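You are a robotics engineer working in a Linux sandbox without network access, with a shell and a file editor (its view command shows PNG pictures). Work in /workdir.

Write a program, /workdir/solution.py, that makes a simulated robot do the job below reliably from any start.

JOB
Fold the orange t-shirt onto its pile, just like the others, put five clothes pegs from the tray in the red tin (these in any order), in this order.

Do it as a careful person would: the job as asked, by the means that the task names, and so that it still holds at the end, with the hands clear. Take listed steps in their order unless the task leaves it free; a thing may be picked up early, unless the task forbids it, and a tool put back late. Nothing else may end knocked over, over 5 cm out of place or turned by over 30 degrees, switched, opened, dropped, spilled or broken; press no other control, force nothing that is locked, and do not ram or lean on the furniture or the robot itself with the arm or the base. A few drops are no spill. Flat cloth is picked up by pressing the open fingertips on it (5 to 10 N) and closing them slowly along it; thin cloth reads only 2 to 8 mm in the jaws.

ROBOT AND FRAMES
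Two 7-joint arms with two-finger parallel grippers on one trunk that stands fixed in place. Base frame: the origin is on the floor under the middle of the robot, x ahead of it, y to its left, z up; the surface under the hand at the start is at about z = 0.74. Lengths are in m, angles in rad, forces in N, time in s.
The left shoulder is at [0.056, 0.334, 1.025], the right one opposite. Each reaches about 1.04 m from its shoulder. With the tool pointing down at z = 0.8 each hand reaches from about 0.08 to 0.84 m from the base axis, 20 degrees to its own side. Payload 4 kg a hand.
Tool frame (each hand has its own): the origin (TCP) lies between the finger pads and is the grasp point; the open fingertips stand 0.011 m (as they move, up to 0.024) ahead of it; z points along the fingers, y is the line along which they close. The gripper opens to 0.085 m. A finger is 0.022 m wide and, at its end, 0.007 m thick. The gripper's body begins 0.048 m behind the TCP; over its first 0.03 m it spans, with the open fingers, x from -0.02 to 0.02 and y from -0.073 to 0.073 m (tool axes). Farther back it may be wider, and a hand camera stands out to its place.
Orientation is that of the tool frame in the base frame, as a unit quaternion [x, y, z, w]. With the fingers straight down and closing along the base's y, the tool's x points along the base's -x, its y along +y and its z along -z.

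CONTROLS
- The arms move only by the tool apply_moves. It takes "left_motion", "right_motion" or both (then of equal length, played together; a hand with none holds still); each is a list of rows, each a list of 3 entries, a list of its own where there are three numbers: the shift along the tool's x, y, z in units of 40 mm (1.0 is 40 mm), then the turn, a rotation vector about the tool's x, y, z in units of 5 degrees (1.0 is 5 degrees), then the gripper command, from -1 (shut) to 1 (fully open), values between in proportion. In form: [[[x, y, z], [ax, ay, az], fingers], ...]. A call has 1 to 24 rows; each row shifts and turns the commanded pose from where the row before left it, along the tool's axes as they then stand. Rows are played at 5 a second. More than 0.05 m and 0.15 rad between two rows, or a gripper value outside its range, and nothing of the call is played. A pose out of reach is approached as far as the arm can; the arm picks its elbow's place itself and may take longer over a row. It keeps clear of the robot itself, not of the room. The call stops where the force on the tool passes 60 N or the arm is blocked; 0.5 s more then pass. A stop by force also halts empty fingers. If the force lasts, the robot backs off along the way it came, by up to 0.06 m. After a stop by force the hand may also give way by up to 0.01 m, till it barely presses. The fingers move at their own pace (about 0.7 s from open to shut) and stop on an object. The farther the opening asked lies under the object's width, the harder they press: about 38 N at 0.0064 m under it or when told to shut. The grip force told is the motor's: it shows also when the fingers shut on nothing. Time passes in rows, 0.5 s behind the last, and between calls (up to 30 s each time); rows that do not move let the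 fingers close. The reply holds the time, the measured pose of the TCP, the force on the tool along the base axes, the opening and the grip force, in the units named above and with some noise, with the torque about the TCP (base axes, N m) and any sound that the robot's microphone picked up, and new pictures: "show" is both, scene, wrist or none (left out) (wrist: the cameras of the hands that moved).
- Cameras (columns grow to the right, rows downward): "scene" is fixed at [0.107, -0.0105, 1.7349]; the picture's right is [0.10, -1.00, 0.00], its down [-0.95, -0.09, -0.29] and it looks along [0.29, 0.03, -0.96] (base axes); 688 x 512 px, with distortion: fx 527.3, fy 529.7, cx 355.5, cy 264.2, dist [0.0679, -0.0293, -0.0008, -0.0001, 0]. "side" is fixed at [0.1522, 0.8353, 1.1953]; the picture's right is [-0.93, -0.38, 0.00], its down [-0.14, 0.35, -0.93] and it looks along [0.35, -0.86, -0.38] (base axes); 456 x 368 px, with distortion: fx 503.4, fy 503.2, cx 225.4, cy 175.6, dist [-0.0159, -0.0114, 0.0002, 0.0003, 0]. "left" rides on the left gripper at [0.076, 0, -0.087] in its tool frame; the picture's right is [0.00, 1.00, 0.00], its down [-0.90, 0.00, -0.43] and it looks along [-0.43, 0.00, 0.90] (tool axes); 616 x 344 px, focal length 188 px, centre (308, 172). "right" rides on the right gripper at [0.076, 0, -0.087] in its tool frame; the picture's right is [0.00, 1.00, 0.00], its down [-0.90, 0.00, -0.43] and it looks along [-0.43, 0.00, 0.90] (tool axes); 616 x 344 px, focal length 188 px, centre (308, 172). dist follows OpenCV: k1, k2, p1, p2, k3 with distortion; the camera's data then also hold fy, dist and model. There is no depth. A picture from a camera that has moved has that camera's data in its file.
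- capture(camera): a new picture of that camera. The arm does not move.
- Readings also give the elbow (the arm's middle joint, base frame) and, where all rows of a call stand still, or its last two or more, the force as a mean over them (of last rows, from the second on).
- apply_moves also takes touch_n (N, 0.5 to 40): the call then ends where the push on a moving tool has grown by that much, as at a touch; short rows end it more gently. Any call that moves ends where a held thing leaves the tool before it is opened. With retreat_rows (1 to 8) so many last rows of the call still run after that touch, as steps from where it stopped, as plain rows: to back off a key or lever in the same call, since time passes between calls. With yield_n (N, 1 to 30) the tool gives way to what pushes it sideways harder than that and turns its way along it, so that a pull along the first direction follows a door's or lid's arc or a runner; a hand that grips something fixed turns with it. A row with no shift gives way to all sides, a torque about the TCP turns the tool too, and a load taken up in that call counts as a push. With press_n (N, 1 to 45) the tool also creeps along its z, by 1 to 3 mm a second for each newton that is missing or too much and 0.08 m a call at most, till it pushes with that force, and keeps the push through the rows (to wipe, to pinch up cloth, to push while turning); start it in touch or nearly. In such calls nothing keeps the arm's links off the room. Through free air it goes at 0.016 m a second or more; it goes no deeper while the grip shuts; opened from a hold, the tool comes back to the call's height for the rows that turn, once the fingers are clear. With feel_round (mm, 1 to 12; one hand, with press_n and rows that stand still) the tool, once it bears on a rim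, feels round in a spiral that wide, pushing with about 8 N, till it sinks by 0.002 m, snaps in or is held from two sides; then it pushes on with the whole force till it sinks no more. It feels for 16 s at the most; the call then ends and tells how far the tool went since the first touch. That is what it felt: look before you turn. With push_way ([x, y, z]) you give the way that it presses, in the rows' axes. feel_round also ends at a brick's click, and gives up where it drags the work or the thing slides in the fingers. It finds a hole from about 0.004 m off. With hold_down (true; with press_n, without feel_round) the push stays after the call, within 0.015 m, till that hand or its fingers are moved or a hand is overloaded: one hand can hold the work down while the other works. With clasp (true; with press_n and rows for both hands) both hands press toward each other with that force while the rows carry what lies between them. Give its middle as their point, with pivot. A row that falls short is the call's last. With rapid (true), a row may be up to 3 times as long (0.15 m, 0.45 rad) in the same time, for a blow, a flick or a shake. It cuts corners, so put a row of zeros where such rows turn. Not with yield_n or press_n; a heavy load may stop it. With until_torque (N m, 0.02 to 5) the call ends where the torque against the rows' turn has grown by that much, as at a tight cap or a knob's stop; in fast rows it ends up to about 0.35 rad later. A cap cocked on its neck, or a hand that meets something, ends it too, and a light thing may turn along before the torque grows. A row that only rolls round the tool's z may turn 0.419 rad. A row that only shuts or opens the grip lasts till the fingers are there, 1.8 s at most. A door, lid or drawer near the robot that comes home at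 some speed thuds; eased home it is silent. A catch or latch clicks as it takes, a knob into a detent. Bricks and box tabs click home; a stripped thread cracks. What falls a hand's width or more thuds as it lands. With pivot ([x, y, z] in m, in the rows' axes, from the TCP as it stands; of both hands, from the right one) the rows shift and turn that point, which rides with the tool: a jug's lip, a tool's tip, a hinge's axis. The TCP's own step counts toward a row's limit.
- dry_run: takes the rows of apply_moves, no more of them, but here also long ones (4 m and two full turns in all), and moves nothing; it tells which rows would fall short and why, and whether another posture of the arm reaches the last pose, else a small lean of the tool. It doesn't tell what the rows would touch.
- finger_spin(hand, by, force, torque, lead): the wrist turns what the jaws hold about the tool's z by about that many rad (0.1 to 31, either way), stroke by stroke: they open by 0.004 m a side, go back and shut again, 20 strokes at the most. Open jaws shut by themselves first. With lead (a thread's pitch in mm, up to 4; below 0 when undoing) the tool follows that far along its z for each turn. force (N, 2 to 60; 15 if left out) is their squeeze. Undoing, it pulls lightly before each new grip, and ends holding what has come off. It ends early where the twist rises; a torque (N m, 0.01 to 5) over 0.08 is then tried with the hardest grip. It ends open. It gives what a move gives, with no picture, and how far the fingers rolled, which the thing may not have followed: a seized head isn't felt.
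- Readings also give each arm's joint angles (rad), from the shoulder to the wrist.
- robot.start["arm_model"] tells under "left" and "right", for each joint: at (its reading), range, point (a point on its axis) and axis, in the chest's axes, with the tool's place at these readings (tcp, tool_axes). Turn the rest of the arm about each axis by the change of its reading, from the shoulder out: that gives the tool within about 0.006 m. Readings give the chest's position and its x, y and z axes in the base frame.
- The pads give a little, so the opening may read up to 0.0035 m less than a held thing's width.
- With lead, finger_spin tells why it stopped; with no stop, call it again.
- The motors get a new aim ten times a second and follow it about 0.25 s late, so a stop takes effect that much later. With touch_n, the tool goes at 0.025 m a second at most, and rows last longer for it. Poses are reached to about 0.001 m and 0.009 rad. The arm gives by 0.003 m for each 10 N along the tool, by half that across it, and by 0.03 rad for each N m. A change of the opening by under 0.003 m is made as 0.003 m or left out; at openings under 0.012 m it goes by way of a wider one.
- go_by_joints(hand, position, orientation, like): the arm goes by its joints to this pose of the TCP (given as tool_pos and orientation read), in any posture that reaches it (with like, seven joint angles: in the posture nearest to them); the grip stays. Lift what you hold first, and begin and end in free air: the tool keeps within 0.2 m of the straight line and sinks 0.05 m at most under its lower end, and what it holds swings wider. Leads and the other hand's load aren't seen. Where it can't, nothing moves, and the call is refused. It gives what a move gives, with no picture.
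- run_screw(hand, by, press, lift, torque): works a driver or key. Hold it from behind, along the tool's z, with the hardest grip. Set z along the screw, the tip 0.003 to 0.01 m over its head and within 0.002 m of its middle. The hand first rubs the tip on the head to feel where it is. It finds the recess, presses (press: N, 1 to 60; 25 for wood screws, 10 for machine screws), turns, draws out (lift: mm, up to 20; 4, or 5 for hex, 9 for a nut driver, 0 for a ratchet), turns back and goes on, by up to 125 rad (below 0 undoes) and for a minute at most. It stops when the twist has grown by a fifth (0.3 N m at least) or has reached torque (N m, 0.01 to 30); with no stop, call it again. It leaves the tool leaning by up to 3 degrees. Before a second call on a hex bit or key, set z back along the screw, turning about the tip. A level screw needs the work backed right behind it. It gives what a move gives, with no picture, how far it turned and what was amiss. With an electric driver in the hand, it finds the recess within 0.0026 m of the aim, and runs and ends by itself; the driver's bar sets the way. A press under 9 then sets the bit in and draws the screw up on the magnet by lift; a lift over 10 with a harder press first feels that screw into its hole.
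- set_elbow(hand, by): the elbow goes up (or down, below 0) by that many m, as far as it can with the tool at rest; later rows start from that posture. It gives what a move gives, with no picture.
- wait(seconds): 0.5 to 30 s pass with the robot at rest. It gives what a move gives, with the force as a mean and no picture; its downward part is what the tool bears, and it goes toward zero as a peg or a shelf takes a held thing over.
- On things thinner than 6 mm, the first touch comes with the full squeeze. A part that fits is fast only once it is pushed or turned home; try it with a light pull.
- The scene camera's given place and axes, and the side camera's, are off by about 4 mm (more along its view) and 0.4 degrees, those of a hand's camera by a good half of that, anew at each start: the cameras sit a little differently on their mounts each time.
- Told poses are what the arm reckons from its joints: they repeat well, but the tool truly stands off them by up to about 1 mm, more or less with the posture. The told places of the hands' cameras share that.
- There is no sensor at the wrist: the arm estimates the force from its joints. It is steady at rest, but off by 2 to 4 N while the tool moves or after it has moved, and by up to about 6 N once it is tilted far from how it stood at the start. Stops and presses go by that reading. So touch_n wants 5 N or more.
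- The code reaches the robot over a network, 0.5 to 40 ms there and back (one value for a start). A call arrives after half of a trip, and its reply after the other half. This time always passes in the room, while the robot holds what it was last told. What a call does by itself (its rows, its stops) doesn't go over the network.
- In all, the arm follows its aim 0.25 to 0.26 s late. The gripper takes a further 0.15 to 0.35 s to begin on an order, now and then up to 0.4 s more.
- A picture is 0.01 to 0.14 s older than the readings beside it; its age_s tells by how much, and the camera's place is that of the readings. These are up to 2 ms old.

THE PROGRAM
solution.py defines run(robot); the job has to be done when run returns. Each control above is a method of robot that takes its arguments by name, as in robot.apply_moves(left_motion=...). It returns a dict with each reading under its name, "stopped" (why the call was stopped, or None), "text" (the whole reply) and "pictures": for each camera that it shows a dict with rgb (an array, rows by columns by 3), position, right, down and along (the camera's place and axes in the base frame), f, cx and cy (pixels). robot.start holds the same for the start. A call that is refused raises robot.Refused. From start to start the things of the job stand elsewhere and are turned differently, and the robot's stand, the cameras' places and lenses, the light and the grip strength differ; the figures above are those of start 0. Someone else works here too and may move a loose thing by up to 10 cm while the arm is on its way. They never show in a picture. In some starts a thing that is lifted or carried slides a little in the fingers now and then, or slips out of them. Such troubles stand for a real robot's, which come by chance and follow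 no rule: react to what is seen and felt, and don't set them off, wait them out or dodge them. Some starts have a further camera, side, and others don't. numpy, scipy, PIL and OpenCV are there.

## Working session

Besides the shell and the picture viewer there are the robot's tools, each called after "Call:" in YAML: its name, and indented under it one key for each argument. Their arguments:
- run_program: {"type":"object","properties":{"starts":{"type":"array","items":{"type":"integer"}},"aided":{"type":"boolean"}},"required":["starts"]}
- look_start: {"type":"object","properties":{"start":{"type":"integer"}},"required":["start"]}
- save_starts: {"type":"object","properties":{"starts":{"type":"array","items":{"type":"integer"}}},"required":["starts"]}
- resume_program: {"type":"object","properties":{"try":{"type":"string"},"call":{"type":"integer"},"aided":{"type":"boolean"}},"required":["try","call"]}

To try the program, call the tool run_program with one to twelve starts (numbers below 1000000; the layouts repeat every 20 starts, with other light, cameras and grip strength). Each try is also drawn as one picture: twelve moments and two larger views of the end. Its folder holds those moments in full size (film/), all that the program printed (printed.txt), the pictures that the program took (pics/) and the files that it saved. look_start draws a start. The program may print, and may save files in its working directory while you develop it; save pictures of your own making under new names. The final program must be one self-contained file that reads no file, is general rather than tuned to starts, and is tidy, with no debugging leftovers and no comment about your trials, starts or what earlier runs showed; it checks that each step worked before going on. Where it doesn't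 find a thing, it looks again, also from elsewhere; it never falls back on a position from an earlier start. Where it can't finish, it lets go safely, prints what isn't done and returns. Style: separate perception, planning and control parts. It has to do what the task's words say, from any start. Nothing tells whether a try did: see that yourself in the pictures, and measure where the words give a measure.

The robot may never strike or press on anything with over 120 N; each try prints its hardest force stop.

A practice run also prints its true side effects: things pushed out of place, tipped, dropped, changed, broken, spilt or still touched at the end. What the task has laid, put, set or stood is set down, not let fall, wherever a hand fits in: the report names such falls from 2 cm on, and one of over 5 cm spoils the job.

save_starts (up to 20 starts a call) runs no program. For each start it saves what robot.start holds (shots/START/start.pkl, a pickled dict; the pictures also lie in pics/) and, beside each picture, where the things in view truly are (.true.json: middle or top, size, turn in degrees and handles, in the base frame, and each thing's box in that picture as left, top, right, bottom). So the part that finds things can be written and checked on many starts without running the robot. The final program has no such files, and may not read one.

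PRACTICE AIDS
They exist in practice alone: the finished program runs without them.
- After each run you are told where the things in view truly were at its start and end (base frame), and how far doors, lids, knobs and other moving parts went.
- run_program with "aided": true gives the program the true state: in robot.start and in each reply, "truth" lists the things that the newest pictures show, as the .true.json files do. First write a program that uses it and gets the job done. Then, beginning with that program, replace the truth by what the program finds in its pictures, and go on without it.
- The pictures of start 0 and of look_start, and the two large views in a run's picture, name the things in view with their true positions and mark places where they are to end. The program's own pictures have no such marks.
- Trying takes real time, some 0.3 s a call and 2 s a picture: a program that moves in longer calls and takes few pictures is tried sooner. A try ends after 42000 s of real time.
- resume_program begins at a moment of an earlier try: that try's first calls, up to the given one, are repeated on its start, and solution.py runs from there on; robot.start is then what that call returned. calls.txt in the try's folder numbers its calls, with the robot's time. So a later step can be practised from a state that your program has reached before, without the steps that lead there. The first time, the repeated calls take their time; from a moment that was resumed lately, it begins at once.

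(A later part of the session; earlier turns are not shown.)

View /tmp/a.jpg

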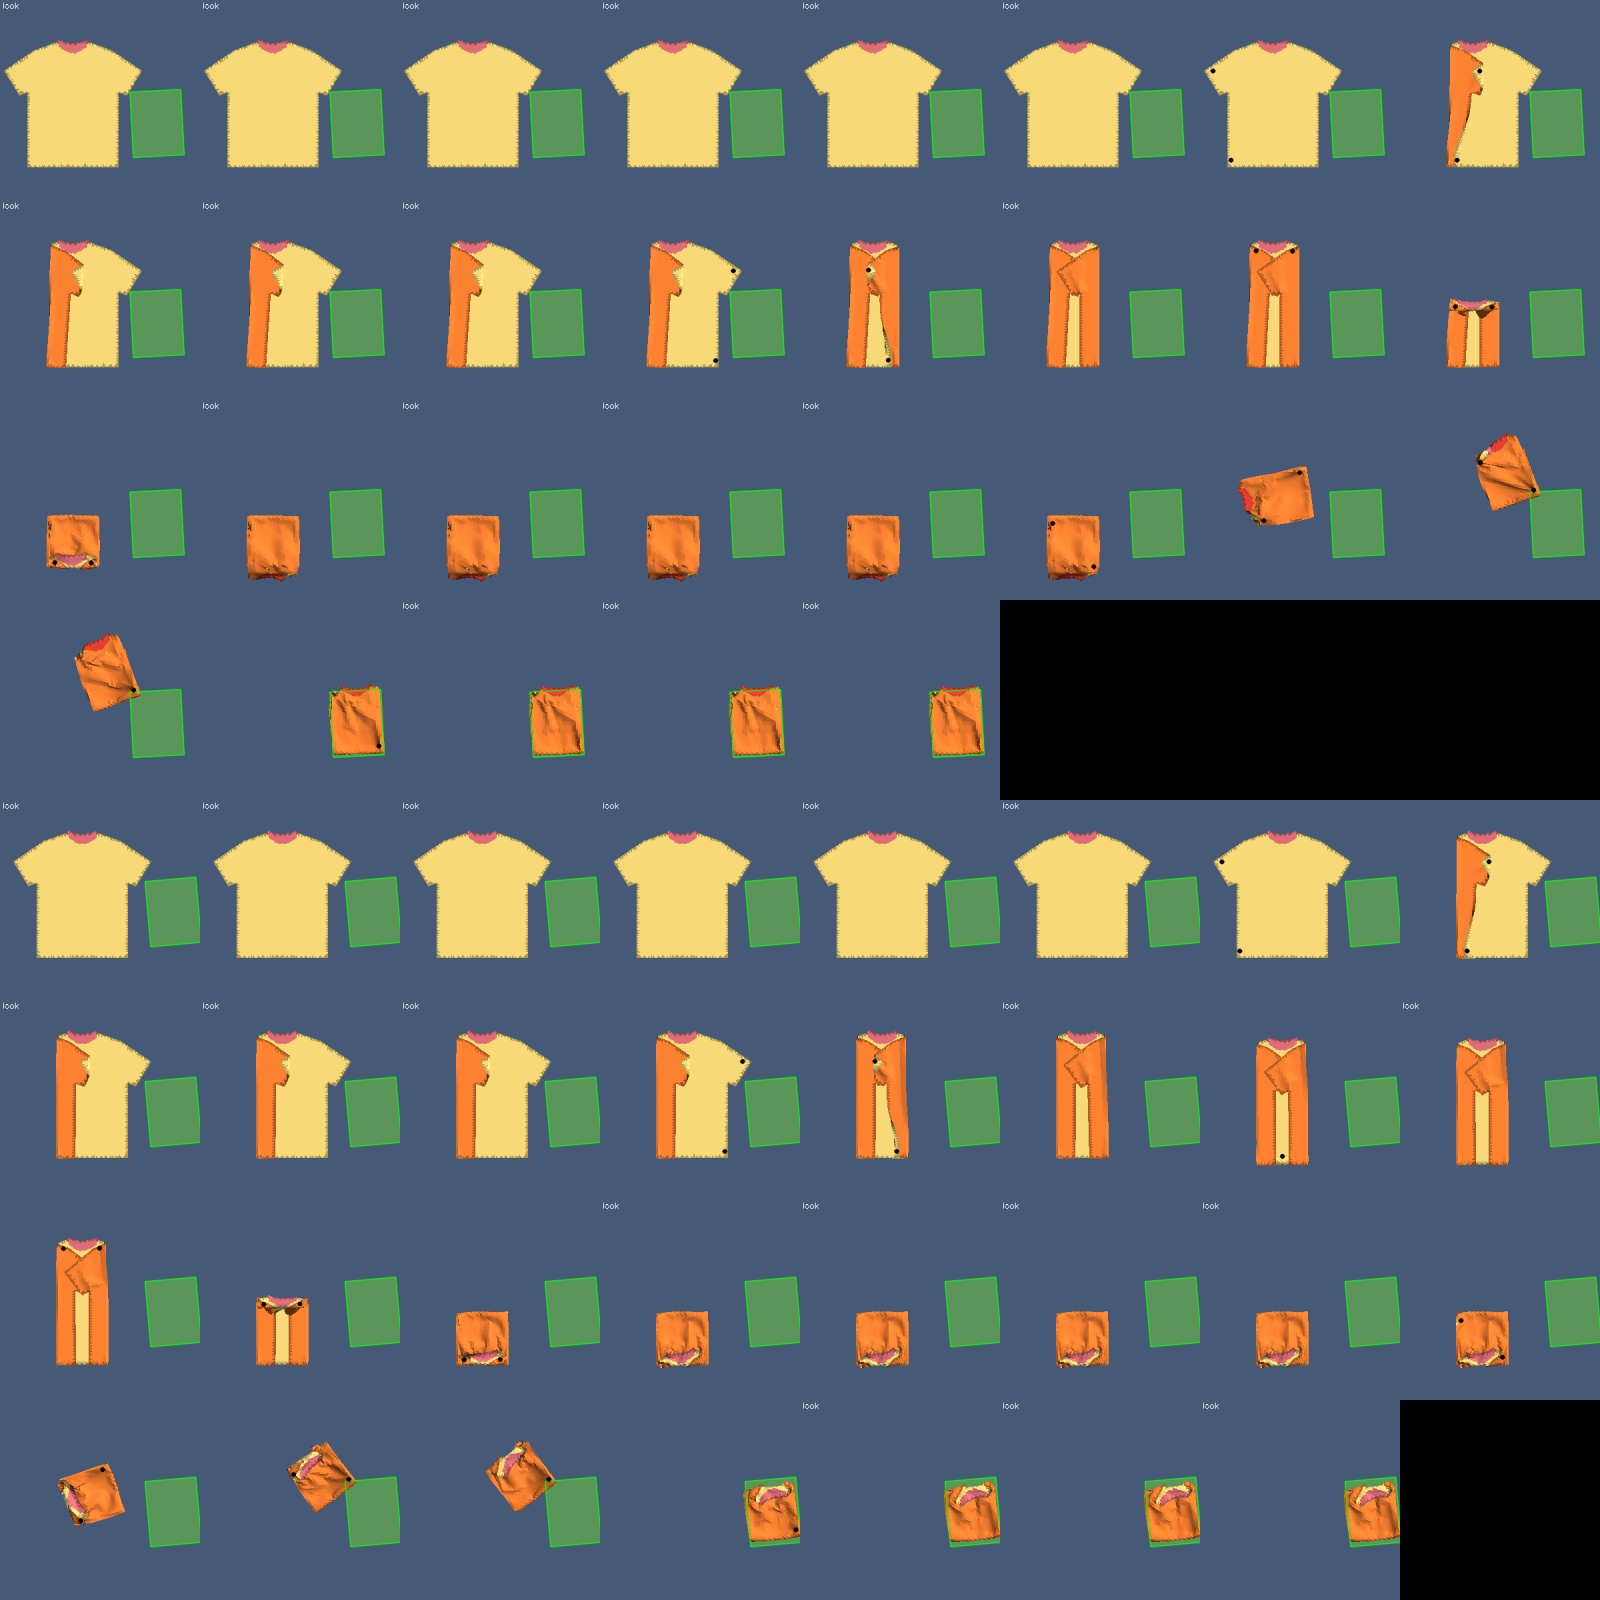

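```bash
cd /workdir; wc -l src/* dev/hooks.py dev/fake.py; cat src/a_head.py src/b_see.py
```

```text
   62 src/a_head.py
  110 src/b_see.py
  200 src/c_plan.py
   90 src/d_ctl.py
   85 src/e_job.py
   39 dev/hooks.py
   65 dev/fake.py
  651 total
"""Fold the orange t-shirt onto its pile, then put the five clothes pegs from the tray in the red tin."""
from dataclasses import dataclass, replace

import cv2
import numpy as np
from scipy import ndimage
from scipy.spatial.transform import Rotation

HANDS = ('left', 'right')
UP = np.array([0., 0., 1.])
TABLE = 0.74        # height of the work surface
WIDE = 0.085        # widest opening of a gripper
TIP = 0.024         # the shut fingertips, ahead of the TCP
LAYER = 0.0035      # what one ply of loose cloth adds to a stack


class Failed(Exception):
    """A step could not be completed."""


# ======================================================================== geometry

def heading(deg):
    return np.array([np.cos(np.radians(deg)), np.sin(np.radians(deg)), 0.])


def azimuth(v):
    return np.degrees(np.arctan2(v[1], v[0]))


def wrap(deg, period=360.):
    return (deg + period / 2) % period - period / 2


def turn(axis, deg):
    return Rotation.from_rotvec(np.radians(deg) * np.asarray(axis) / np.linalg.norm(axis)).as_matrix()


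def raised(point, z):
    return np.array([point[0], point[1], z])


def tool_axes(facing, lean=0., toward=None):
    """Fingers down, camera on the side `facing`; then the fingers lean to `toward` (or to `facing`)."""
    x = heading(facing)
    upright = np.column_stack([x, np.cross(x, UP), -UP])
    return turn(np.cross(heading(facing if toward is None else toward), UP), lean) @ upright


@dataclass
class Frame:
    """A frame on the table: u runs along `yaw`, v to the left of it."""
    origin: np.ndarray
    yaw: float

    def at(self, u, v, z=TABLE):
        return raised(self.origin + u * heading(self.yaw) + v * heading(self.yaw + 90), z)

    def local(self, points):
        offset = np.asarray(points)[..., :2] - self.origin[:2]
        return offset @ heading(self.yaw)[:2], offset @ heading(self.yaw + 90)[:2]


# ======================================================================== perception

def project(picture, points):
    """Pixel coordinates of base-frame points in a hand camera's picture."""
    ray = points - np.asarray(picture['position'])
    depth = np.maximum(ray @ picture['along'], 1e-6)
    return (picture['f'] * (ray @ picture['right']) / depth + picture['cx'] - .5,
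            picture['f'] * (ray @ picture['down']) / depth + picture['cy'] - .5)


def colours(picture):
    """Hue (degrees, -180 to 180), saturation, value and warmth (red against blue) of each pixel."""
    rgb = cv2.GaussianBlur(picture['rgb'].astype(np.float32) / 255, (0, 0), .6)
    hue, saturation, value = cv2.split(cv2.cvtColor(rgb, cv2.COLOR_RGB2HSV))
    return wrap(hue), saturation, value, (rgb[..., 0] - rgb[..., 2]) / (rgb[..., 0] + rgb[..., 2] + .02)


def grown(mask, pixels):
    return ndimage.binary_dilation(mask, iterations=pixels)


def own_gripper(picture):
    """The part of a hand camera's picture that its own open gripper covers."""
    half = np.array([(0, .63), (.46, .63), (.44, .48), (.3, .32), (.3, .09), (.51, .07), (.74, .34),
                     (.95, .39), (1.7, .8), (1.7, 1), (0, 1)])
    mask = np.zeros(picture['rgb'].shape[:2], np.uint8)
    for side in (1, -1):
        corners = half * (side, 1) * picture['f'] + (picture['cx'], picture['cy'])
        cv2.fillPoly(mask, [corners.astype(np.int32)], 1)
    return mask > 0


def orange_pixels(picture):
    hue, saturation, value, warmth = colours(picture)
    core = ndimage.binary_opening((hue > 11) & (hue < 34) & (saturation > .48) & (value > .3))
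    return grown(core, 2) & (warmth > .2) & (hue > 7)


class TopView:
    """The orange cloth on a level plane, merged from pictures."""
    STEP = .002
    X = np.arange(.05, 1.25, STEP)
    Y = np.arange(-1.15, .55, STEP)

    def __init__(self, pictures, z):
        self.grid = np.stack(np.broadcast_arrays(self.X[:, None], self.Y[None, :], z), axis=-1)
        votes, weights = 0., 0.
        for picture in pictures:
            column, row = (a.astype(np.float32) for a in project(picture, self.grid))
            orange = orange_pixels(picture)
            hidden = own_gripper(picture) & ~orange
            ray = self.grid - np.asarray(picture['position'])
            weight = cv2.remap((~hidden).astype(np.float32), column, row, cv2.INTER_LINEAR) > .99
            weight = weight * (ray[..., 2] / np.sum(ray ** 2, axis=-1)) ** 4
            votes = votes + weight * cv2.remap(orange.astype(np.float32), column, row, cv2.INTER_LINEAR)
            weights = weights + weight
        self.seen = weights > 0
        self.cloth = ndimage.binary_fill_holes(votes > .5 * weights)

    def pieces(self):
        """The outline of each piece of cloth, largest first; pieces that barely touch are told apart."""
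        cores, count = ndimage.label(ndimage.distance_transform_edt(self.cloth) * self.STEP > .05)
        distance, nearest = ndimage.distance_transform_edt(cores == 0, return_indices=True)
        labels = cores[tuple(nearest)] * (self.cloth & (distance * self.STEP < .1))
        pieces = []
        for k in range(1, count + 1):
            parts, _ = ndimage.label(ndimage.binary_opening(labels == k, iterations=2))
            mask = parts == parts[cores == k][0]
            cells = max(cv2.findContours(mask.astype(np.uint8), cv2.RETR_EXTERNAL, cv2.CHAIN_APPROX_NONE)[0], key=len)
            border = cells[:, 0, 1], cells[:, 0, 0]
            pieces.append(Outline(self.grid[border], mask.sum() * self.STEP ** 2, grown(~self.seen, 3)[border].mean()))
        return sorted(pieces, key=lambda piece: -piece.area)


class Outline:
    """The border of a piece of cloth, in a frame at its middle that is square to its straight edges."""

    def __init__(self, border, area, hidden):
        self.border, self.area, self.hidden = border, area, hidden
        chords = np.roll(border, -20, axis=0) - np.roll(border, 20, axis=0)
        slopes = np.degrees(np.arctan2(chords[:, 1], chords[:, 0]))
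        yaw = max(np.arange(-45., 45.), key=lambda a: np.exp(-(wrap(slopes - a, 90) / 4) ** 2).sum())
        off = wrap(slopes - yaw, 90)
        self.square_to(yaw + off[np.abs(off) < 7].mean())

    def square_to(self, yaw):
        rough = Frame(self.border.mean(0), yaw)
        u, v = rough.local(self.border)
        self.frame = Frame(rough.at((u.min() + u.max()) / 2, (v.min() + v.max()) / 2), yaw)
        self.length, self.width = np.ptp(u), np.ptp(v)
        self.u, self.v = self.frame.local(self.border)

    def side(self, sign, u, reach=.01):
        """The v of the left (+1) or right (-1) edge at u."""
        return sign * np.max(sign * self.v[np.abs(self.u - u) < reach], initial=0.)

    def end(self, sign, v, reach=.01):
        """The u of the far (+1) or near (-1) edge at v."""
        return sign * np.max(sign * self.u[np.abs(self.v - v) < reach], initial=0.)

    def flank(self, sign, first=-.4, last=.4):
        """The typical v of the left (+1) or right (-1) edge, between two fractions of the length."""
        return np.median([self.side(sign, f * self.length) for f in np.linspace(first, last, 15)])

    def extreme(self, deg):
        """The (u, v) of the outermost point in the direction deg of the own frame."""
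        outermost = np.argsort(self.u * heading(deg)[0] + self.v * heading(deg)[1])[-3:]
        return self.u[outermost].mean(), self.v[outermost].mean()
```

```bash
cd /workdir; cat src/c_plan.py src/d_ctl.py
```

```text
# ======================================================================== planning

class Arm:
    """One arm's kinematics: what it reaches, and in which posture."""
    HAND = .3335                # wrist to fingertips
    NEAR, FAR = .29, .715       # comfortable distances from shoulder to wrist

    def __init__(self, start, hand):
        model, chest = start['arm_model'][hand], np.array(start['chest position'])
        self.angles, self.limits = np.array(model['at']), np.array(model['range'])
        self.points, self.tcp = np.array(model['point']) + chest, np.array(model['tcp']) + chest
        self.axes = np.array(model['axis']) / np.linalg.norm(model['axis'], axis=1, keepdims=True)
        self.tool = Rotation.from_matrix(np.array(model['tool_axes']).T).as_matrix()
        self.shoulder = raised(self.points[0], self.points[1, 2])

    def forward(self, angles):
        rotation, shift, points, axes = np.eye(3), np.zeros(3), [], []
        for point, axis, change in zip(self.points, self.axes, angles - self.angles):
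            points.append(rotation @ point + shift)
            axes.append(rotation @ axis)
            step = Rotation.from_rotvec(axis * change).as_matrix()
            rotation, shift = rotation @ step, shift + rotation @ (point - step @ point)
        return rotation @ self.tcp + shift, rotation @ self.tool, np.array(points), np.array(axes)

    def posture(self, position, tool):
        """Joint angles for a pose of the TCP, with the elbow up and the wrist untwisted."""
        angles = np.array([0, .3, 0, 1.5, 0, 1.2, 0])
        for _ in range(60):
            at, now, points, axes = self.forward(angles)
            error = np.r_[position - at, .3 * Rotation.from_matrix(tool @ now.T).as_rotvec()]
            jacobian = np.vstack([np.cross(axes, at - points).T, .3 * axes.T])
            step = jacobian.T @ np.linalg.solve(jacobian @ jacobian.T + 1e-3 * np.eye(6), error)
            angles = np.clip(angles + step * min(1, .3 / (np.abs(step).max() + 1e-9)), *self.limits.T)
        return angles

    def radius(self, point):
        return np.linalg.norm((point - self.shoulder)[:2])

    def bearing(self, point):
        return azimuth(point - self.shoulder)

    def reaches(self, tip, tool):
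        return self.NEAR <= np.linalg.norm(tip - self.HAND * tool[:, 2] - self.shoulder) <= self.FAR

    def leaning(self, tip, facing, wish=0., toward=None):
        """Tool axes that reach the tip, with the lean nearest to the wish."""
        for lean in sorted(np.arange(-30., 56.), key=lambda a: abs(a - wish)):
            if self.reaches(tip, tool_axes(facing, lean, toward)):
                return tool_axes(facing, lean, toward)
        raise Failed('%s is out of reach' % np.round(tip, 2))

    def reaching(self, tip, facing, wish=0.):
        """The same, leaning in the plane of the arm."""
        return self.leaning(tip, facing, wish, self.bearing(tip))


@dataclass
class Way:
    """A waypoint of the fingertips; what is left out stays as it is."""
    tip: np.ndarray = None
    tool: np.ndarray = None
    opening: float = None


@dataclass
class Pinch:
    """One finger pins the cloth at `anchor`; the other starts off its edge and sweeps the edge up to it."""
    anchor: np.ndarray
    outward: float      # azimuth from the pinning finger to the sweeping one
    tool: np.ndarray
    opening: float
    plies: int

    def way(self, opening, height=0.):
        """The hand at this opening, with its fingertips that far over the squeezed cloth."""
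        shortfall = .013 * (opening / WIDE) ** 2.3
        clearance = self.tool[2, 2] * shortfall + .011 * abs(self.tool[2, 0]) + .001 * self.plies
        return Way(self.anchor + heading(self.outward) * opening / 2 + UP * (clearance + height), self.tool, opening)


@dataclass
class Fold:
    """For each hand: where it takes the cloth, its way over, and the stroke that smooths the pinch out."""
    pinches: dict
    ways: dict
    strokes: dict


def arch(start, end, height, steps=8):
    """Points on half an ellipse."""
    return [start + (end - start) * (1 - np.cos(a)) / 2 + UP * height * np.sin(a)
            for a in np.linspace(0, np.pi, steps + 1)[1:]]


BITE = .035     # how far in from its edge flat cloth is pinned


def plan_side_fold(arms, shirt, sign, edge):
    """Fold the left (+1) or right (-1) side in, so that the folded edge comes to lie at v = edge."""
    frame, fold = shirt.frame, Fold({}, {}, {})
    hem_v = shirt.flank(sign, -.42, -.3) - sign * .015
    hem = frame.at(shirt.end(-1, hem_v - sign * .02, .02) + BITE, hem_v)
    cuff = frame.at(*shirt.extreme(sign * 80)) - heading(frame.yaw + sign * 92) * (BITE + .006)
    for hand, anchor, facing, lean, outward, slack in (('left', hem, -90, 20 - sign * 20, 180, .022),
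                                                       ('right', cuff, sign * 20, 0, sign * 110, .01)):
        arm, facing = arms[hand], frame.yaw + facing
        fold.pinches[hand] = Pinch(anchor, frame.yaw + outward, arm.leaning(anchor, facing, lean), .05, 2)
        u, v = frame.local(anchor)
        line = edge + sign * slack
        plies = 8 if (hand, sign) == ('right', -1) else 4
        tips = arch(anchor + UP * .005, frame.at(u, 2 * line - v, TABLE + plies * LAYER + .006), .6 * abs(v - line))
        fold.ways[hand] = [Way(tip, arm.leaning(tip, facing, lean)) for tip in tips]
        stroke = (-.03, -sign * .035) if hand == 'left' else (0, -sign * .05)
        fold.strokes[hand] = frame.at(u + stroke[0], 2 * line - v + stroke[1], TABLE + plies * LAYER)
    return fold


def shoulder_points(strip):
    """Where the strip is pinned for the cross fold: just below its two shoulders."""
    u = strip.length / 2 - .058
    return {hand: strip.frame.at(u, strip.side(sign, u, .015) - sign * BITE) for hand, sign in zip(HANDS, (1, -1))}


def plan_cross_fold(arms, strip, length):
    """Fold the collar end over onto the hem, so that the packet gets this length."""
    frame, fold = strip.frame, Fold({}, {}, {})
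    radius = 4 * LAYER
    line = strip.length / 2 - length - (np.pi - 1) * radius
    for (hand, anchor), sign, skew in zip(shoulder_points(strip).items(), (1, -1), (-15, 0)):
        arm, facing = arms[hand], frame.yaw + skew
        fold.pinches[hand] = Pinch(anchor, facing + sign * 90, arm.leaning(anchor, facing), .05, 4)
        u, v = frame.local(anchor)
        landing = 2 * line - u + np.pi * radius + .015
        tips = arch(anchor + UP * .008, frame.at(landing, v, TABLE + 8 * LAYER + .008), .42 * (u - landing), 12)
        fold.ways[hand] = [Way(tip, arm.leaning(tip, facing)) for tip in tips]
        fold.strokes[hand] = frame.at(landing - .04, v + sign * .03, TABLE + 8 * LAYER)
    return fold


class Transfer:
    """Spin the packet round by two opposite corners, then draw it, corner first, over the pile's corner."""
    BITE, OPENING, INSET = .045, .065, .028
    STRETCH = .94       # how far the left hand follows

    def __init__(self, arms, packet, pile, pile_top):
        self.arms, self.pile, self.height = arms, pile, pile_top + .016
        frame = packet.frame
        left, right = packet.flank(1), packet.flank(-1)
        v = packet.side(1, packet.length / 2 - .05) - self.INSET
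        self.lead = frame.at(packet.end(1, v) - self.BITE, v)
        v = packet.side(-1, .07 - packet.length / 2) + self.INSET
        self.tail = frame.at(packet.end(-1, v) + self.BITE, v)
        self.facing = frame.yaw + 90
        self.pinches = {
            'left': Pinch(self.tail, frame.yaw + 180, arms['left'].reaching(self.tail, self.facing, 20), self.OPENING, 8),
            'right': Pinch(self.lead, frame.yaw, arms['right'].leaning(self.lead, self.facing), self.OPENING, 8)}
        u, v = frame.local(self.lead)
        self.goal = pile.frame.at(-u, (left + right) / 2 - v, self.height)
        self.whole_turn = pile.frame.yaw - frame.yaw - 180
        self.half = np.linalg.norm(self.lead - self.tail) / 2
        self.first = azimuth(self.lead - self.tail)
        self.entry = pile.frame.at(pile.length / 2 + .015, pile.width / 2 - .02, self.height)
        self.spun = self.whole_turn
        while arms['left'].radius(self.entry - 2 * self.half * heading(self.first + self.spun)) > self.STRETCH:
            self.spun += 1
            if self.spun > -90:
                raise Failed('the pile is too far away')

    def spin(self, steps=16):
        start = (self.lead + self.tail) / 2
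        end = self.entry - self.half * heading(self.first + self.spun)
        ways = {hand: [] for hand in HANDS}
        for f in np.linspace(0, 1, steps + 1):
            centre = start + (end - start) * (np.sin(f * np.pi / 2), f * f, 0)
            arm = self.half * heading(self.first + self.spun * f)
            low = TABLE + .02
            tips = {'left': raised(centre - arm, low),
                    'right': raised(centre + arm, np.interp(f, (.6, .85), (low, self.height)))}
            for hand, wish in zip(HANDS, (20, 0)):
                ways[hand].append(Way(tips[hand], self.arms[hand].reaching(tips[hand], self.facing + self.spun * f, wish)))
        return ways

    def slide(self):
        lag = self.spun - self.whole_turn
        middle = (self.entry + self.goal) / 2 + heading(azimuth(self.goal - self.entry) + 90) * .0004 * lag
        return [Way(tip, self.arms['right'].reaching(tip, self.facing + self.whole_turn + lag * rest))
                for tip, rest in ((middle, .35), (self.goal, 0))]


def plan_view(arm, point, height, facing=0., slant=0.):
    """The hand's camera at this height over a point, looking down or slanting toward `facing`."""
    camera = raised(point, height)
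    for lean in sorted(np.arange(-20., 60.), key=lambda a: abs(a - 25 - slant)):
        tool = tool_axes(facing, lean)
        tip = camera - tool @ (.076, 0, -.087 - TIP)
        if arm.reaches(tip, tool):
            return Way(tip, tool, WIDE)
    raise Failed('no view of %s' % np.round(point, 2))


# ======================================================================== control

class Hands:
    """Moves the two hands along waypoints and takes their pictures."""
    ROW = .2    # seconds

    def __init__(self, robot):
        self.robot, self.state = robot, robot.start
        self.arms = {hand: Arm(robot.start, hand) for hand in HANDS}
        self.opening = {hand: WIDE for hand in HANDS}

    def tool(self, hand):
        return Rotation.from_quat(self.state[hand + '_orientation']).as_matrix()

    def tip(self, hand):
        return np.array(self.state[hand + '_tool_pos']) + TIP * self.tool(hand)[:, 2]

    def width(self, hand):
        return self.state[hand + '_width']

    def picture(self, hand):
        return self.robot.capture(camera=hand)['pictures'][hand]

    def _rows(self, hand, path):
        position, tool, rows = np.array(self.state[hand + '_tool_pos']), self.tool(hand), []
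        for way in path:
            target = way.tip - TIP * way.tool[:, 2]
            rows.append([(tool.T @ (target - position) / .04).tolist(),
                         (Rotation.from_matrix(tool.T @ way.tool).as_rotvec(degrees=True) / 5).tolist(),
                         float(np.clip(2 * way.opening / WIDE - 1, -1, 1))])
            position, tool = target, way.tool
        return rows

    def _sample(self, ways, speed, spin=.6):
        """Cut waypoints into rows; the hands pass their waypoints together."""
        now = {hand: Way(self.tip(hand), self.tool(hand), self.opening[hand]) for hand in ways}
        paths = {hand: [] for hand in ways}
        for stage in zip(*ways.values()):
            goals = {hand: replace(now[hand], **{k: v for k, v in vars(way).items() if v is not None})
                     for hand, way in zip(ways, stage)}
            turns = {hand: Rotation.from_matrix(now[hand].tool.T @ goals[hand].tool).as_rotvec() for hand in ways}
            seconds = max(max(np.linalg.norm(goals[hand].tip - now[hand].tip) / speed,
                              np.linalg.norm(turns[hand]) / spin) for hand in ways)
            for f in np.linspace(0, 1, max(1, int(np.ceil(seconds / self.ROW - .1))) + 1)[1:]:
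                for hand in ways:
                    paths[hand].append(Way(now[hand].tip * (1 - f) + goals[hand].tip * f,
                                           now[hand].tool @ Rotation.from_rotvec(turns[hand] * f).as_matrix(),
                                           goals[hand].opening))
            now = goals
        return paths

    def move(self, ways, speed=.2, **options):
        """Play each hand's waypoints; returns why the motion was stopped, or None."""
        paths = self._sample(ways, speed)
        count = len(next(iter(paths.values())))
        for part in np.array_split(np.arange(count), -(-count // 24)):
            rows = {hand + '_motion': self._rows(hand, [path[i] for i in part]) for hand, path in paths.items()}
            self.state = self.robot.apply_moves(**rows, **options)
            self.opening.update({hand: path[part[-1]].opening for hand, path in paths.items()})
            if self.state['stopped']:
                return self.state['stopped']
        return None

    def untwist(self, hand, way):
        """Go to a pose in free air by the joints, into the arm's natural posture."""
        position = way.tip - TIP * way.tool[:, 2]
        self.state = self.robot.go_by_joints(hand=hand, position=position.tolist(),
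                                             orientation=Rotation.from_matrix(way.tool).as_quat().tolist(),
                                             like=self.arms[hand].posture(position, way.tool).tolist())

    def pushing_down(self, hands, force):
        """The options of a move during which these hands press on the table."""
        down = -sum(self.tool(hand)[2] for hand in hands)
        return dict(press_n=force, push_way=(down / np.linalg.norm(down)).tolist())

    def pinch(self, pinches):
        """Press the open fingers on the cloth and close them along it."""
        self.move({hand: [p.way(p.opening, .1), p.way(p.opening, .03), p.way(p.opening, .003)]
                   for hand, p in pinches.items()})
        steps = int(max(p.opening for p in pinches.values()) / .0055)
        shares = [1, 1, 1, *np.linspace(1, 0, steps + 1)[1:], 0]
        self.move({hand: [p.way(p.opening * share, .003) for share in shares] for hand, p in pinches.items()},
                  **self.pushing_down(pinches, 7))

    def let_go(self, strokes, opening=.03):
        """Open the fingers, stroke the pinched cloth flat and lift off."""
        self.move({hand: [Way(opening=opening), Way(), Way(), Way(), Way(end), Way(end + UP * .1)]
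                   for hand, end in strokes.items()}, speed=.15)
```

```bash
cd /workdir; cat src/e_job.py dev/hooks.py dev/build.sh
```

```text
# ======================================================================== the job

class ShirtJob:
    PARK = Way(np.array([.42, .22, 1.05]), tool_axes(-30, 10), WIDE)

    def __init__(self, hands):
        self.hands, self.arms = hands, hands.arms
        self.pile = self.pile_top = None

    def view(self, point, height, slant=0.):
        way = plan_view(self.arms['right'], point, height, slant=slant)
        self.hands.move({'left': [self.PARK], 'right': [way]})
        return self.hands.picture('right')

    def look(self, point, size, z):
        """The outline of the cloth that lies about a point; more views are taken till all of it is seen."""
        pictures, piece = [], None
        for ahead, aside in ((-.12, 0), (.2, 0), (-.3, -.15), (0, .15)):
            pictures.append(self.view(point + np.array([ahead * size, aside * size, 0]), z + .2 + .52 * size))
            piece = min(TopView(pictures, z).pieces(), default=None,
                        key=lambda p: np.linalg.norm((p.frame.origin - point)[:2]))
            if piece and piece.hidden < .02:
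                break
        if piece is None:
            raise Failed('no cloth is to be seen near %s' % np.round(point, 2))
        return piece

    def survey(self):
        hands = self.hands
        hands.untwist('left', self.PARK)
        hands.untwist('right', plan_view(self.arms['right'], (.55, -.42), 1.3, slant=-10))
        pictures = [hands.picture('right'), self.view((.72, -.25), 1.27)]
        shirt, pile = TopView(pictures, TABLE + 2 * LAYER).pieces()[:2]
        middle = pile.frame.origin
        hands.move({'right': [Way(raised(middle, TABLE + .12), tool_axes(-20), .04)]})
        hands.move({'right': [Way(raised(middle, TABLE + .06))]})
        hands.move({'right': [Way(raised(middle, TABLE))]}, speed=.05, touch_n=5)
        self.pile_top = hands.tip('right')[2] + .002
        hands.move({'right': [Way(raised(middle, self.pile_top + .1))]})
        self.pile = self.look(middle, .36, self.pile_top - .008)
        return shirt

    def fold(self, fold):
        self.hands.pinch(fold.pinches)
        self.hands.move(fold.ways, speed=.17)
        self.hands.let_go(fold.strokes)

    def draw_nearer(self, strip, distance):
        start = strip.frame.at(.06 - strip.length / 2, 0)
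        press = Pinch(start, 0, self.arms['left'].leaning(start, -90, 15), 0., 2)
        self.hands.move({'left': [press.way(0, .1), press.way(0, .003)]})
        end = self.hands.tip('left') - heading(strip.frame.yaw) * distance
        self.hands.move({'left': [Way(), Way(), Way(), Way(end)]}, speed=.08, **self.hands.pushing_down(['left'], 6))
        self.hands.move({'left': [Way(self.hands.tip('left') + UP * .1)]})

    def run(self):
        shirt = self.survey()
        width, length = self.pile.flank(1) - self.pile.flank(-1), self.pile.length + .012
        self.fold(plan_side_fold(self.arms, shirt, 1, width / 2))
        span = shirt.width
        shirt = self.look(shirt.frame.origin, .7, TABLE + 2 * LAYER)
        edge = (span / 2 - shirt.width / 2 - width / 2 + shirt.flank(1) - width) / 2
        self.fold(plan_side_fold(self.arms, shirt, -1, edge))
        strip = self.look(shirt.frame.at(0, edge + width / 2), .7, TABLE + 2 * LAYER)
        excess = self.arms['left'].radius(shoulder_points(strip)['left']) - .945
        if excess > 0:
            self.draw_nearer(strip, excess * 1.1 + .005)
            strip = self.look(strip.frame.origin, .7, TABLE + 2 * LAYER)
        self.fold(plan_cross_fold(self.arms, strip, length))
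        packet = self.look(strip.frame.at(-strip.length / 4, 0), .36, TABLE + 4 * LAYER)
        self.transfer(packet)
        self.look(self.pile.frame.origin, .36, self.pile_top + 4 * LAYER)

    def transfer(self, packet):
        hands, plan = self.hands, Transfer(self.arms, packet, self.pile, self.pile_top)
        hands.pinch(plan.pinches)
        hands.move(plan.spin(), speed=.17)
        hands.let_go({'left': hands.tip('left') + heading(plan.facing + plan.spun + 90) * .03 + UP * .01}, .05)
        hands.move({'right': plan.slide()}, speed=.12)
        hands.let_go({'right': plan.goal - heading(self.pile.frame.yaw) * .03 + UP * .012}, .05)


def run(robot):
    ShirtJob(Hands(robot)).run()


# ---- development hooks
import time, pickle
_LOG = open('log.txt', 'w'); _T0 = time.time(); _N = [0]
def log(*a): print(*a, file=_LOG, flush=True)
def _wrap(cls, name, after):
    f = getattr(cls, name)
    def g(s, *a, **k):
        r = f(s, *a, **k); after(s, r, *a, **k); return r
    setattr(cls, name, g)
def _note(s, tag, hands, goal=None):
    r = s.state
    log('%-12s t=%.1f real=%.0f' % (tag, r['t'], time.time() - _T0), *[
        '| %s %s%s F=%s w=%.4f g=%.0f' % (h[0], s.tip(h).round(3).tolist(), goal[h] if goal else '', r[h + '_ft_force'], r[h + '_width'], r[h + '_gripper_force']) for h in hands])
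    for l in r['text'].split('\n'):
        if ':' not in l[:22] and 'joints allow' not in l or 'sound' in l: log('     !', l[:260])
def _moved(s, r, ways, *a, **k):
    import sys; goal = {}
    for h, w in ways.items():
        t = [x.tip for x in w if x.tip is not None]; e = np.linalg.norm(t[-1] - s.tip(h)) if t else 0
        goal[h] = ' MISS %.3f q=%s' % (e, s.state.get(h + '_joint angles')) if e > .012 and not k.get('touch_n') else ''
    _note(s, sys._getframe(2).f_code.co_name, list(ways), goal)
_wrap(Hands, 'move', _moved)
_wrap(Hands, 'untwist', lambda s, r, h, w: _note(s, 'untwist', [h]))
def _save(name, pics):
    pickle.dump(pics, open('snap_%02d_%s.pkl' % (_N[0], name), 'wb')); _N[0] += 1
def _pic(s, hand):
    r = s.robot.capture(camera=hand); _save('look', {hand: r['pictures'][hand]})
    for t in r.get('truth', []):
        if t['name'] == 'orange t-shirt': log('   truth', t['own_corners'], t['neck'], t['top_z'], t['lies_open'])
        if 'folded' in t['name'] and t['centre'][2] > .76: log('   truth pile', t['centre'], t['yaw'])
    return r['pictures'][hand]
Hands.picture = _pic
def snap(s, name, cams=('scene', 'side', 'left', 'right')):
    _save(name, {c: s.robot.capture(camera=c)['pictures'][c] for c in cams if c in s.robot.start['pictures']})
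def _show(o): return 'mid %s yaw %.1f %.3f x %.3f flanks %.3f %.3f area %.4f hidden %.2f' % (o.frame.origin[:2].round(3), o.frame.yaw, o.length, o.width, o.flank(1), o.flank(-1), o.area, o.hidden)
_wrap(ShirtJob, 'look', lambda s, o, *a: log('LOOK', _show(o)))
_wrap(ShirtJob, 'survey', lambda s, o: log('SHIRT', _show(o), 'pile top %.4f' % s.pile_top))
#!/bin/bash
# build.sh [extra dev files...]: concatenates the sources (and hooks) into solution.py
cd /workdir; cat src/[a-z]_*.py "$@" > solution.py; python3 -m py_compile solution.py
```

```bash
cd /workdir; ls dev runs; cat dev/fake.py; cat dev/sheet.py; ls runs/006_* | head -40
```

```text
dev:
build.sh
c1.py
c10.py
c11.py
c2.py
c3.py
c4.py
c5.py
c6.py
c7.py
c8.py
c9.py
cloth.py
ctl.py
e1.py
e2.py
e3.py
e4.py
fake.py
hem_2e-05.pkl
hem_7e-06.pkl
hooks.py
jit.py
kin.py
lib.py
ortho.py
packet_1e-05.pkl
packet_2e-05.pkl
packet_5e-06.pkl
packet_7e-06.pkl
pk2_1.1e-05.pkl
pk2_1e-05.pkl
pk2_2.1e-05.pkl
pk2_2e-05.pkl
sheet.py
strip_1e-05.pkl
strip_2e-05.pkl
strip_5e-06.pkl
strip_7e-06.pkl
up_1.1e-05.pkl
up_1e-05.pkl
up_2.1e-05.pkl
up_2e-05.pkl

runs:
002_start8
003_start8
004_start8
005_start0
005_start10
005_start14
005_start17
005_start18
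005_start19
005_start3
005_start6
006_start0
006_start11
006_start12
006_start2
006_start5
006_start9
"""Stand-in for the robot with the local cloth model: catches slips in the code."""
import pickle, json, glob, sys, os, numpy as np, cv2
sys.path.insert(0,'/workdir/dev')
from cloth import Cloth, sheet
from scipy.spatial.transform import Rotation as Rot
PILE={0:(.473,-.662,3),3:(.536,-.751,5),6:(.561,-.604,15),8:(.446,-.543,3),10:(.413,-.602,1),14:(.548,-.688,10),17:(.503,-.753,7),18:(.507,-.592,1),19:(.52,-.666,-1)}
SHIRT={0:(.233,-.2),3:(.283,-.25),6:(.333,-.1),8:(.233,-.1),10:(.233,-.15),14:(.333,-.2),17:(.233,-.25),18:(.333,-.15),19:(.333,-.2)}
class Fake:
    class Refused(Exception): pass
    def __init__(s,n,D=1.2e-5):
        s.start=pickle.load(open(f'/workdir/shots/{n}/start.pkl','rb')); s.st=dict(s.start); s.st['text']=''; s.st['stopped']=None
        s.start['pictures']={c:s.start['pictures'][c] for c in('left','right')}
        s.c=Cloth(D=D,xh=SHIRT[n][0],yc=SHIRT[n][1],pile=PILE[n],th=.004); s.idle=9; s.R0={}; s.off={}; s.slip=None; s.ngrab=0
    def pose(s,h): return np.array(s.st[h+'_tool_pos']),Rot.from_quat(s.st[h+'_orientation']).as_matrix()
    def apply_moves(s,**k):
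        hs=[h for h in('left','right') if k.get(h+'_motion')]; n=len(k[hs[0]+'_motion']); assert n<=24; s.st['stopped']=None; c=s.c
        for i in range(n):
            ways={}
            for h in hs:
                assert len(k[h+'_motion'])==n; d,r,g=k[h+'_motion'][i]; p,R=s.pose(h)
                assert np.linalg.norm(d)*.04<=.05 and np.radians(np.linalg.norm(r)*5)<=.15 and abs(g)<=1,(d,r,g)
                p=p+R@d*.04; R=R@Rot.from_rotvec(np.radians(5)*np.array(r)).as_matrix(); tip=p+.024*R[:,2]; w=(g+1)*.0425
                if k.get('touch_n') and tip[2]<.778: p[2]+=.778-tip[2]; s.st['stopped']='touch'
                if h in c.grips and (w>.012 or (not k.get('press_n') and s.st[h+'_width']==0)): c.drop(h); s.idle=0
                if k.get('press_n') and w<.001 and h not in c.grips:
                    q=tip.copy(); shut=s.st[h+'_width']>0
                    idx=np.nonzero(np.linalg.norm(c.X[:,:2]-q[:2],axis=1)<.019)[0]
                    if len(idx): s.off[h]=c.grab(h,q[:2],idx=idx)-tip; s.R0[h]=R; s.ngrab+=1; s.off[h][2]=min(s.off[h][2],.003); s.wd=getattr(s,'wd',{}); s.wd[h]=min(.012,.0008*len(idx))*shut
                if h in c.grips:
                    ways[h]=[(tip+s.off[h],R@s.R0[h].T)]; w=s.wd[h]
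                    if s.slip and s.slip(s,h,tip): c.drop(h); del ways[h]; w=0.; s.st['stopped']='a held thing left the tool'; s.idle=0
                s.st.update({h+'_tool_pos':p.tolist(),h+'_orientation':Rot.from_matrix(R).as_quat().tolist(),h+'_width':w})
            if ways: c.move(ways,T=.2); s.idle=0
            elif s.idle<4: c.advance(.2); s.idle+=1
            s.st['t']+=.2
            if s.st['stopped']: break
        s.st['t']+=.5
        if c.grips: c.shot(span=1.1,ctr=(.6,-.35,.8))
        return dict(s.st)
    def go_by_joints(s,hand,position,orientation,like=None):
        s.st.update({hand+'_tool_pos':position,hand+'_orientation':orientation}); return dict(s.st)
    def capture(s,camera):
        p,R=s.pose(camera); cam=dict(position=p+R@[.076,0,-.087],right=R@[0,1,0],down=R@[-.903,0,-.43],along=R@[-.43,0,.903],f=187.5,cx=308.,cy=172.)
        im=np.full((344,616,3),(90,115,150),'u1')
        def poly(P,col):
            d=P-cam['position']; z=d@cam['along']
            if z.min()>.01: cv2.fillPoly(im,[np.round((np.c_[d@cam['right'],d@cam['down']]/z[:,None]*187.5+[307.5,171.5])*16).astype('i4')],col,8,4)
        c=s.c; b,ax,ay=c.box[5,:3],c.box[6,:3],c.box[7,:3]
        poly(np.array([b+ax*u+ay*v+[0,0,.072] for u,v in((-.175,.137),(.145,.137),(.175,.075),(.16,0),(.175,-.075),(.145,-.137),(-.175,-.137))]),(205,105,55))
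        X=c.X[:,:3]
        for t in c.T[np.argsort(X[c.T][:,:,2].mean(1))]: poly(X[t],(215,110,55))
        half=np.array([(308,300),(218,300),(220,262),(240,230),(238,200),(225,200),(180,252),(130,262),(50,344),(308,344)])
        for q in (half,half*[-1,1]+[616,0]): cv2.fillPoly(im,[q.astype('i4')],(30,30,30))
        cam['rgb']=im; c.shot(span=1.1,ctr=(.6,-.35,.8),label='look')
        return dict(s.st,pictures={camera:cam})
    def wait(s,seconds): return dict(s.st)
def one(n):
    d=f'/tmp/fk/{n}'; os.makedirs(d,exist_ok=True); os.chdir(d); sys.path.insert(0,'/workdir'); import solution
    r=Fake(int(n))
    if os.environ.get('SLIP'): r.slip=eval(os.environ['SLIP'])
    try: solution.run(r)
    finally: sheet([cv2.resize(f,(200,200),interpolation=cv2.INTER_AREA) for f in r.c.frames],8,f'/tmp/fk/{n}.png')
if __name__=='__main__':
    from multiprocessing import Pool
    with Pool(2,maxtasksperchild=1) as p: p.map(one,sys.argv[1:],1)
import sys,glob,pickle,cv2,numpy as np
sys.path.insert(0,'/workdir/dev')
from ortho import *
run=sorted(glob.glob('/workdir/runs/%s*'%sys.argv[1]))[-1]
H=int(sys.argv[2]) if len(sys.argv)>2 else 300
sel=sys.argv[3].split(',') if len(sys.argv)>3 and sys.argv[3]!='all' else None
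cams=sys.argv[4].split(',') if len(sys.argv)>4 else None
ims=[]
for f in sorted(glob.glob(run+'/snap_*.pkl')):
    nm=f.split('snap_')[1][:-4]
    if sel and not any(s in nm for s in sel): continue
    for c,p in pickle.load(open(f,'rb')).items():
        if cams and c not in cams: continue
        im=np.ascontiguousarray(p['rgb'][...,::-1]); im=cv2.resize(im,(im.shape[1]*H//im.shape[0],H),interpolation=cv2.INTER_AREA)
        cv2.putText(im,nm+' '+c,(4,14),0,.5,(0,255,255)); ims.append(im)
rows=[[]];W=1850
for im in ims:
    if sum(i.shape[1] for i in rows[-1])+im.shape[1]>W: rows.append([])
    rows[-1].append(im)
rows=[np.hstack(r) for r in rows]; W=max(r.shape[1] for r in rows)
cv2.imwrite('/tmp/a.jpg',np.vstack([np.pad(r,((0,0),(0,W-r.shape[1]),(0,0))) for r in rows]))
runs/006_start0:
calls.txt
film
film.png
log.txt
pics
printed.txt
snap_00_pinch.pkl
snap_01_mid.pkl
snap_02_down.pkl
snap_03_end.pkl
solution.py

runs/006_start11:
calls.txt
film
film.png
log.txt
pics
printed.txt
snap_00_pinch.pkl
snap_01_mid.pkl
snap_02_down.pkl
snap_03_end.pkl
solution.py

runs/006_start12:
calls.txt
film
film.png
log.txt
pics
printed.txt
snap_00_pinch.pkl
snap_01_mid.pkl
snap_02_down.pkl
snap_03_end.pkl
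solution.py

runs/006_start2:
```

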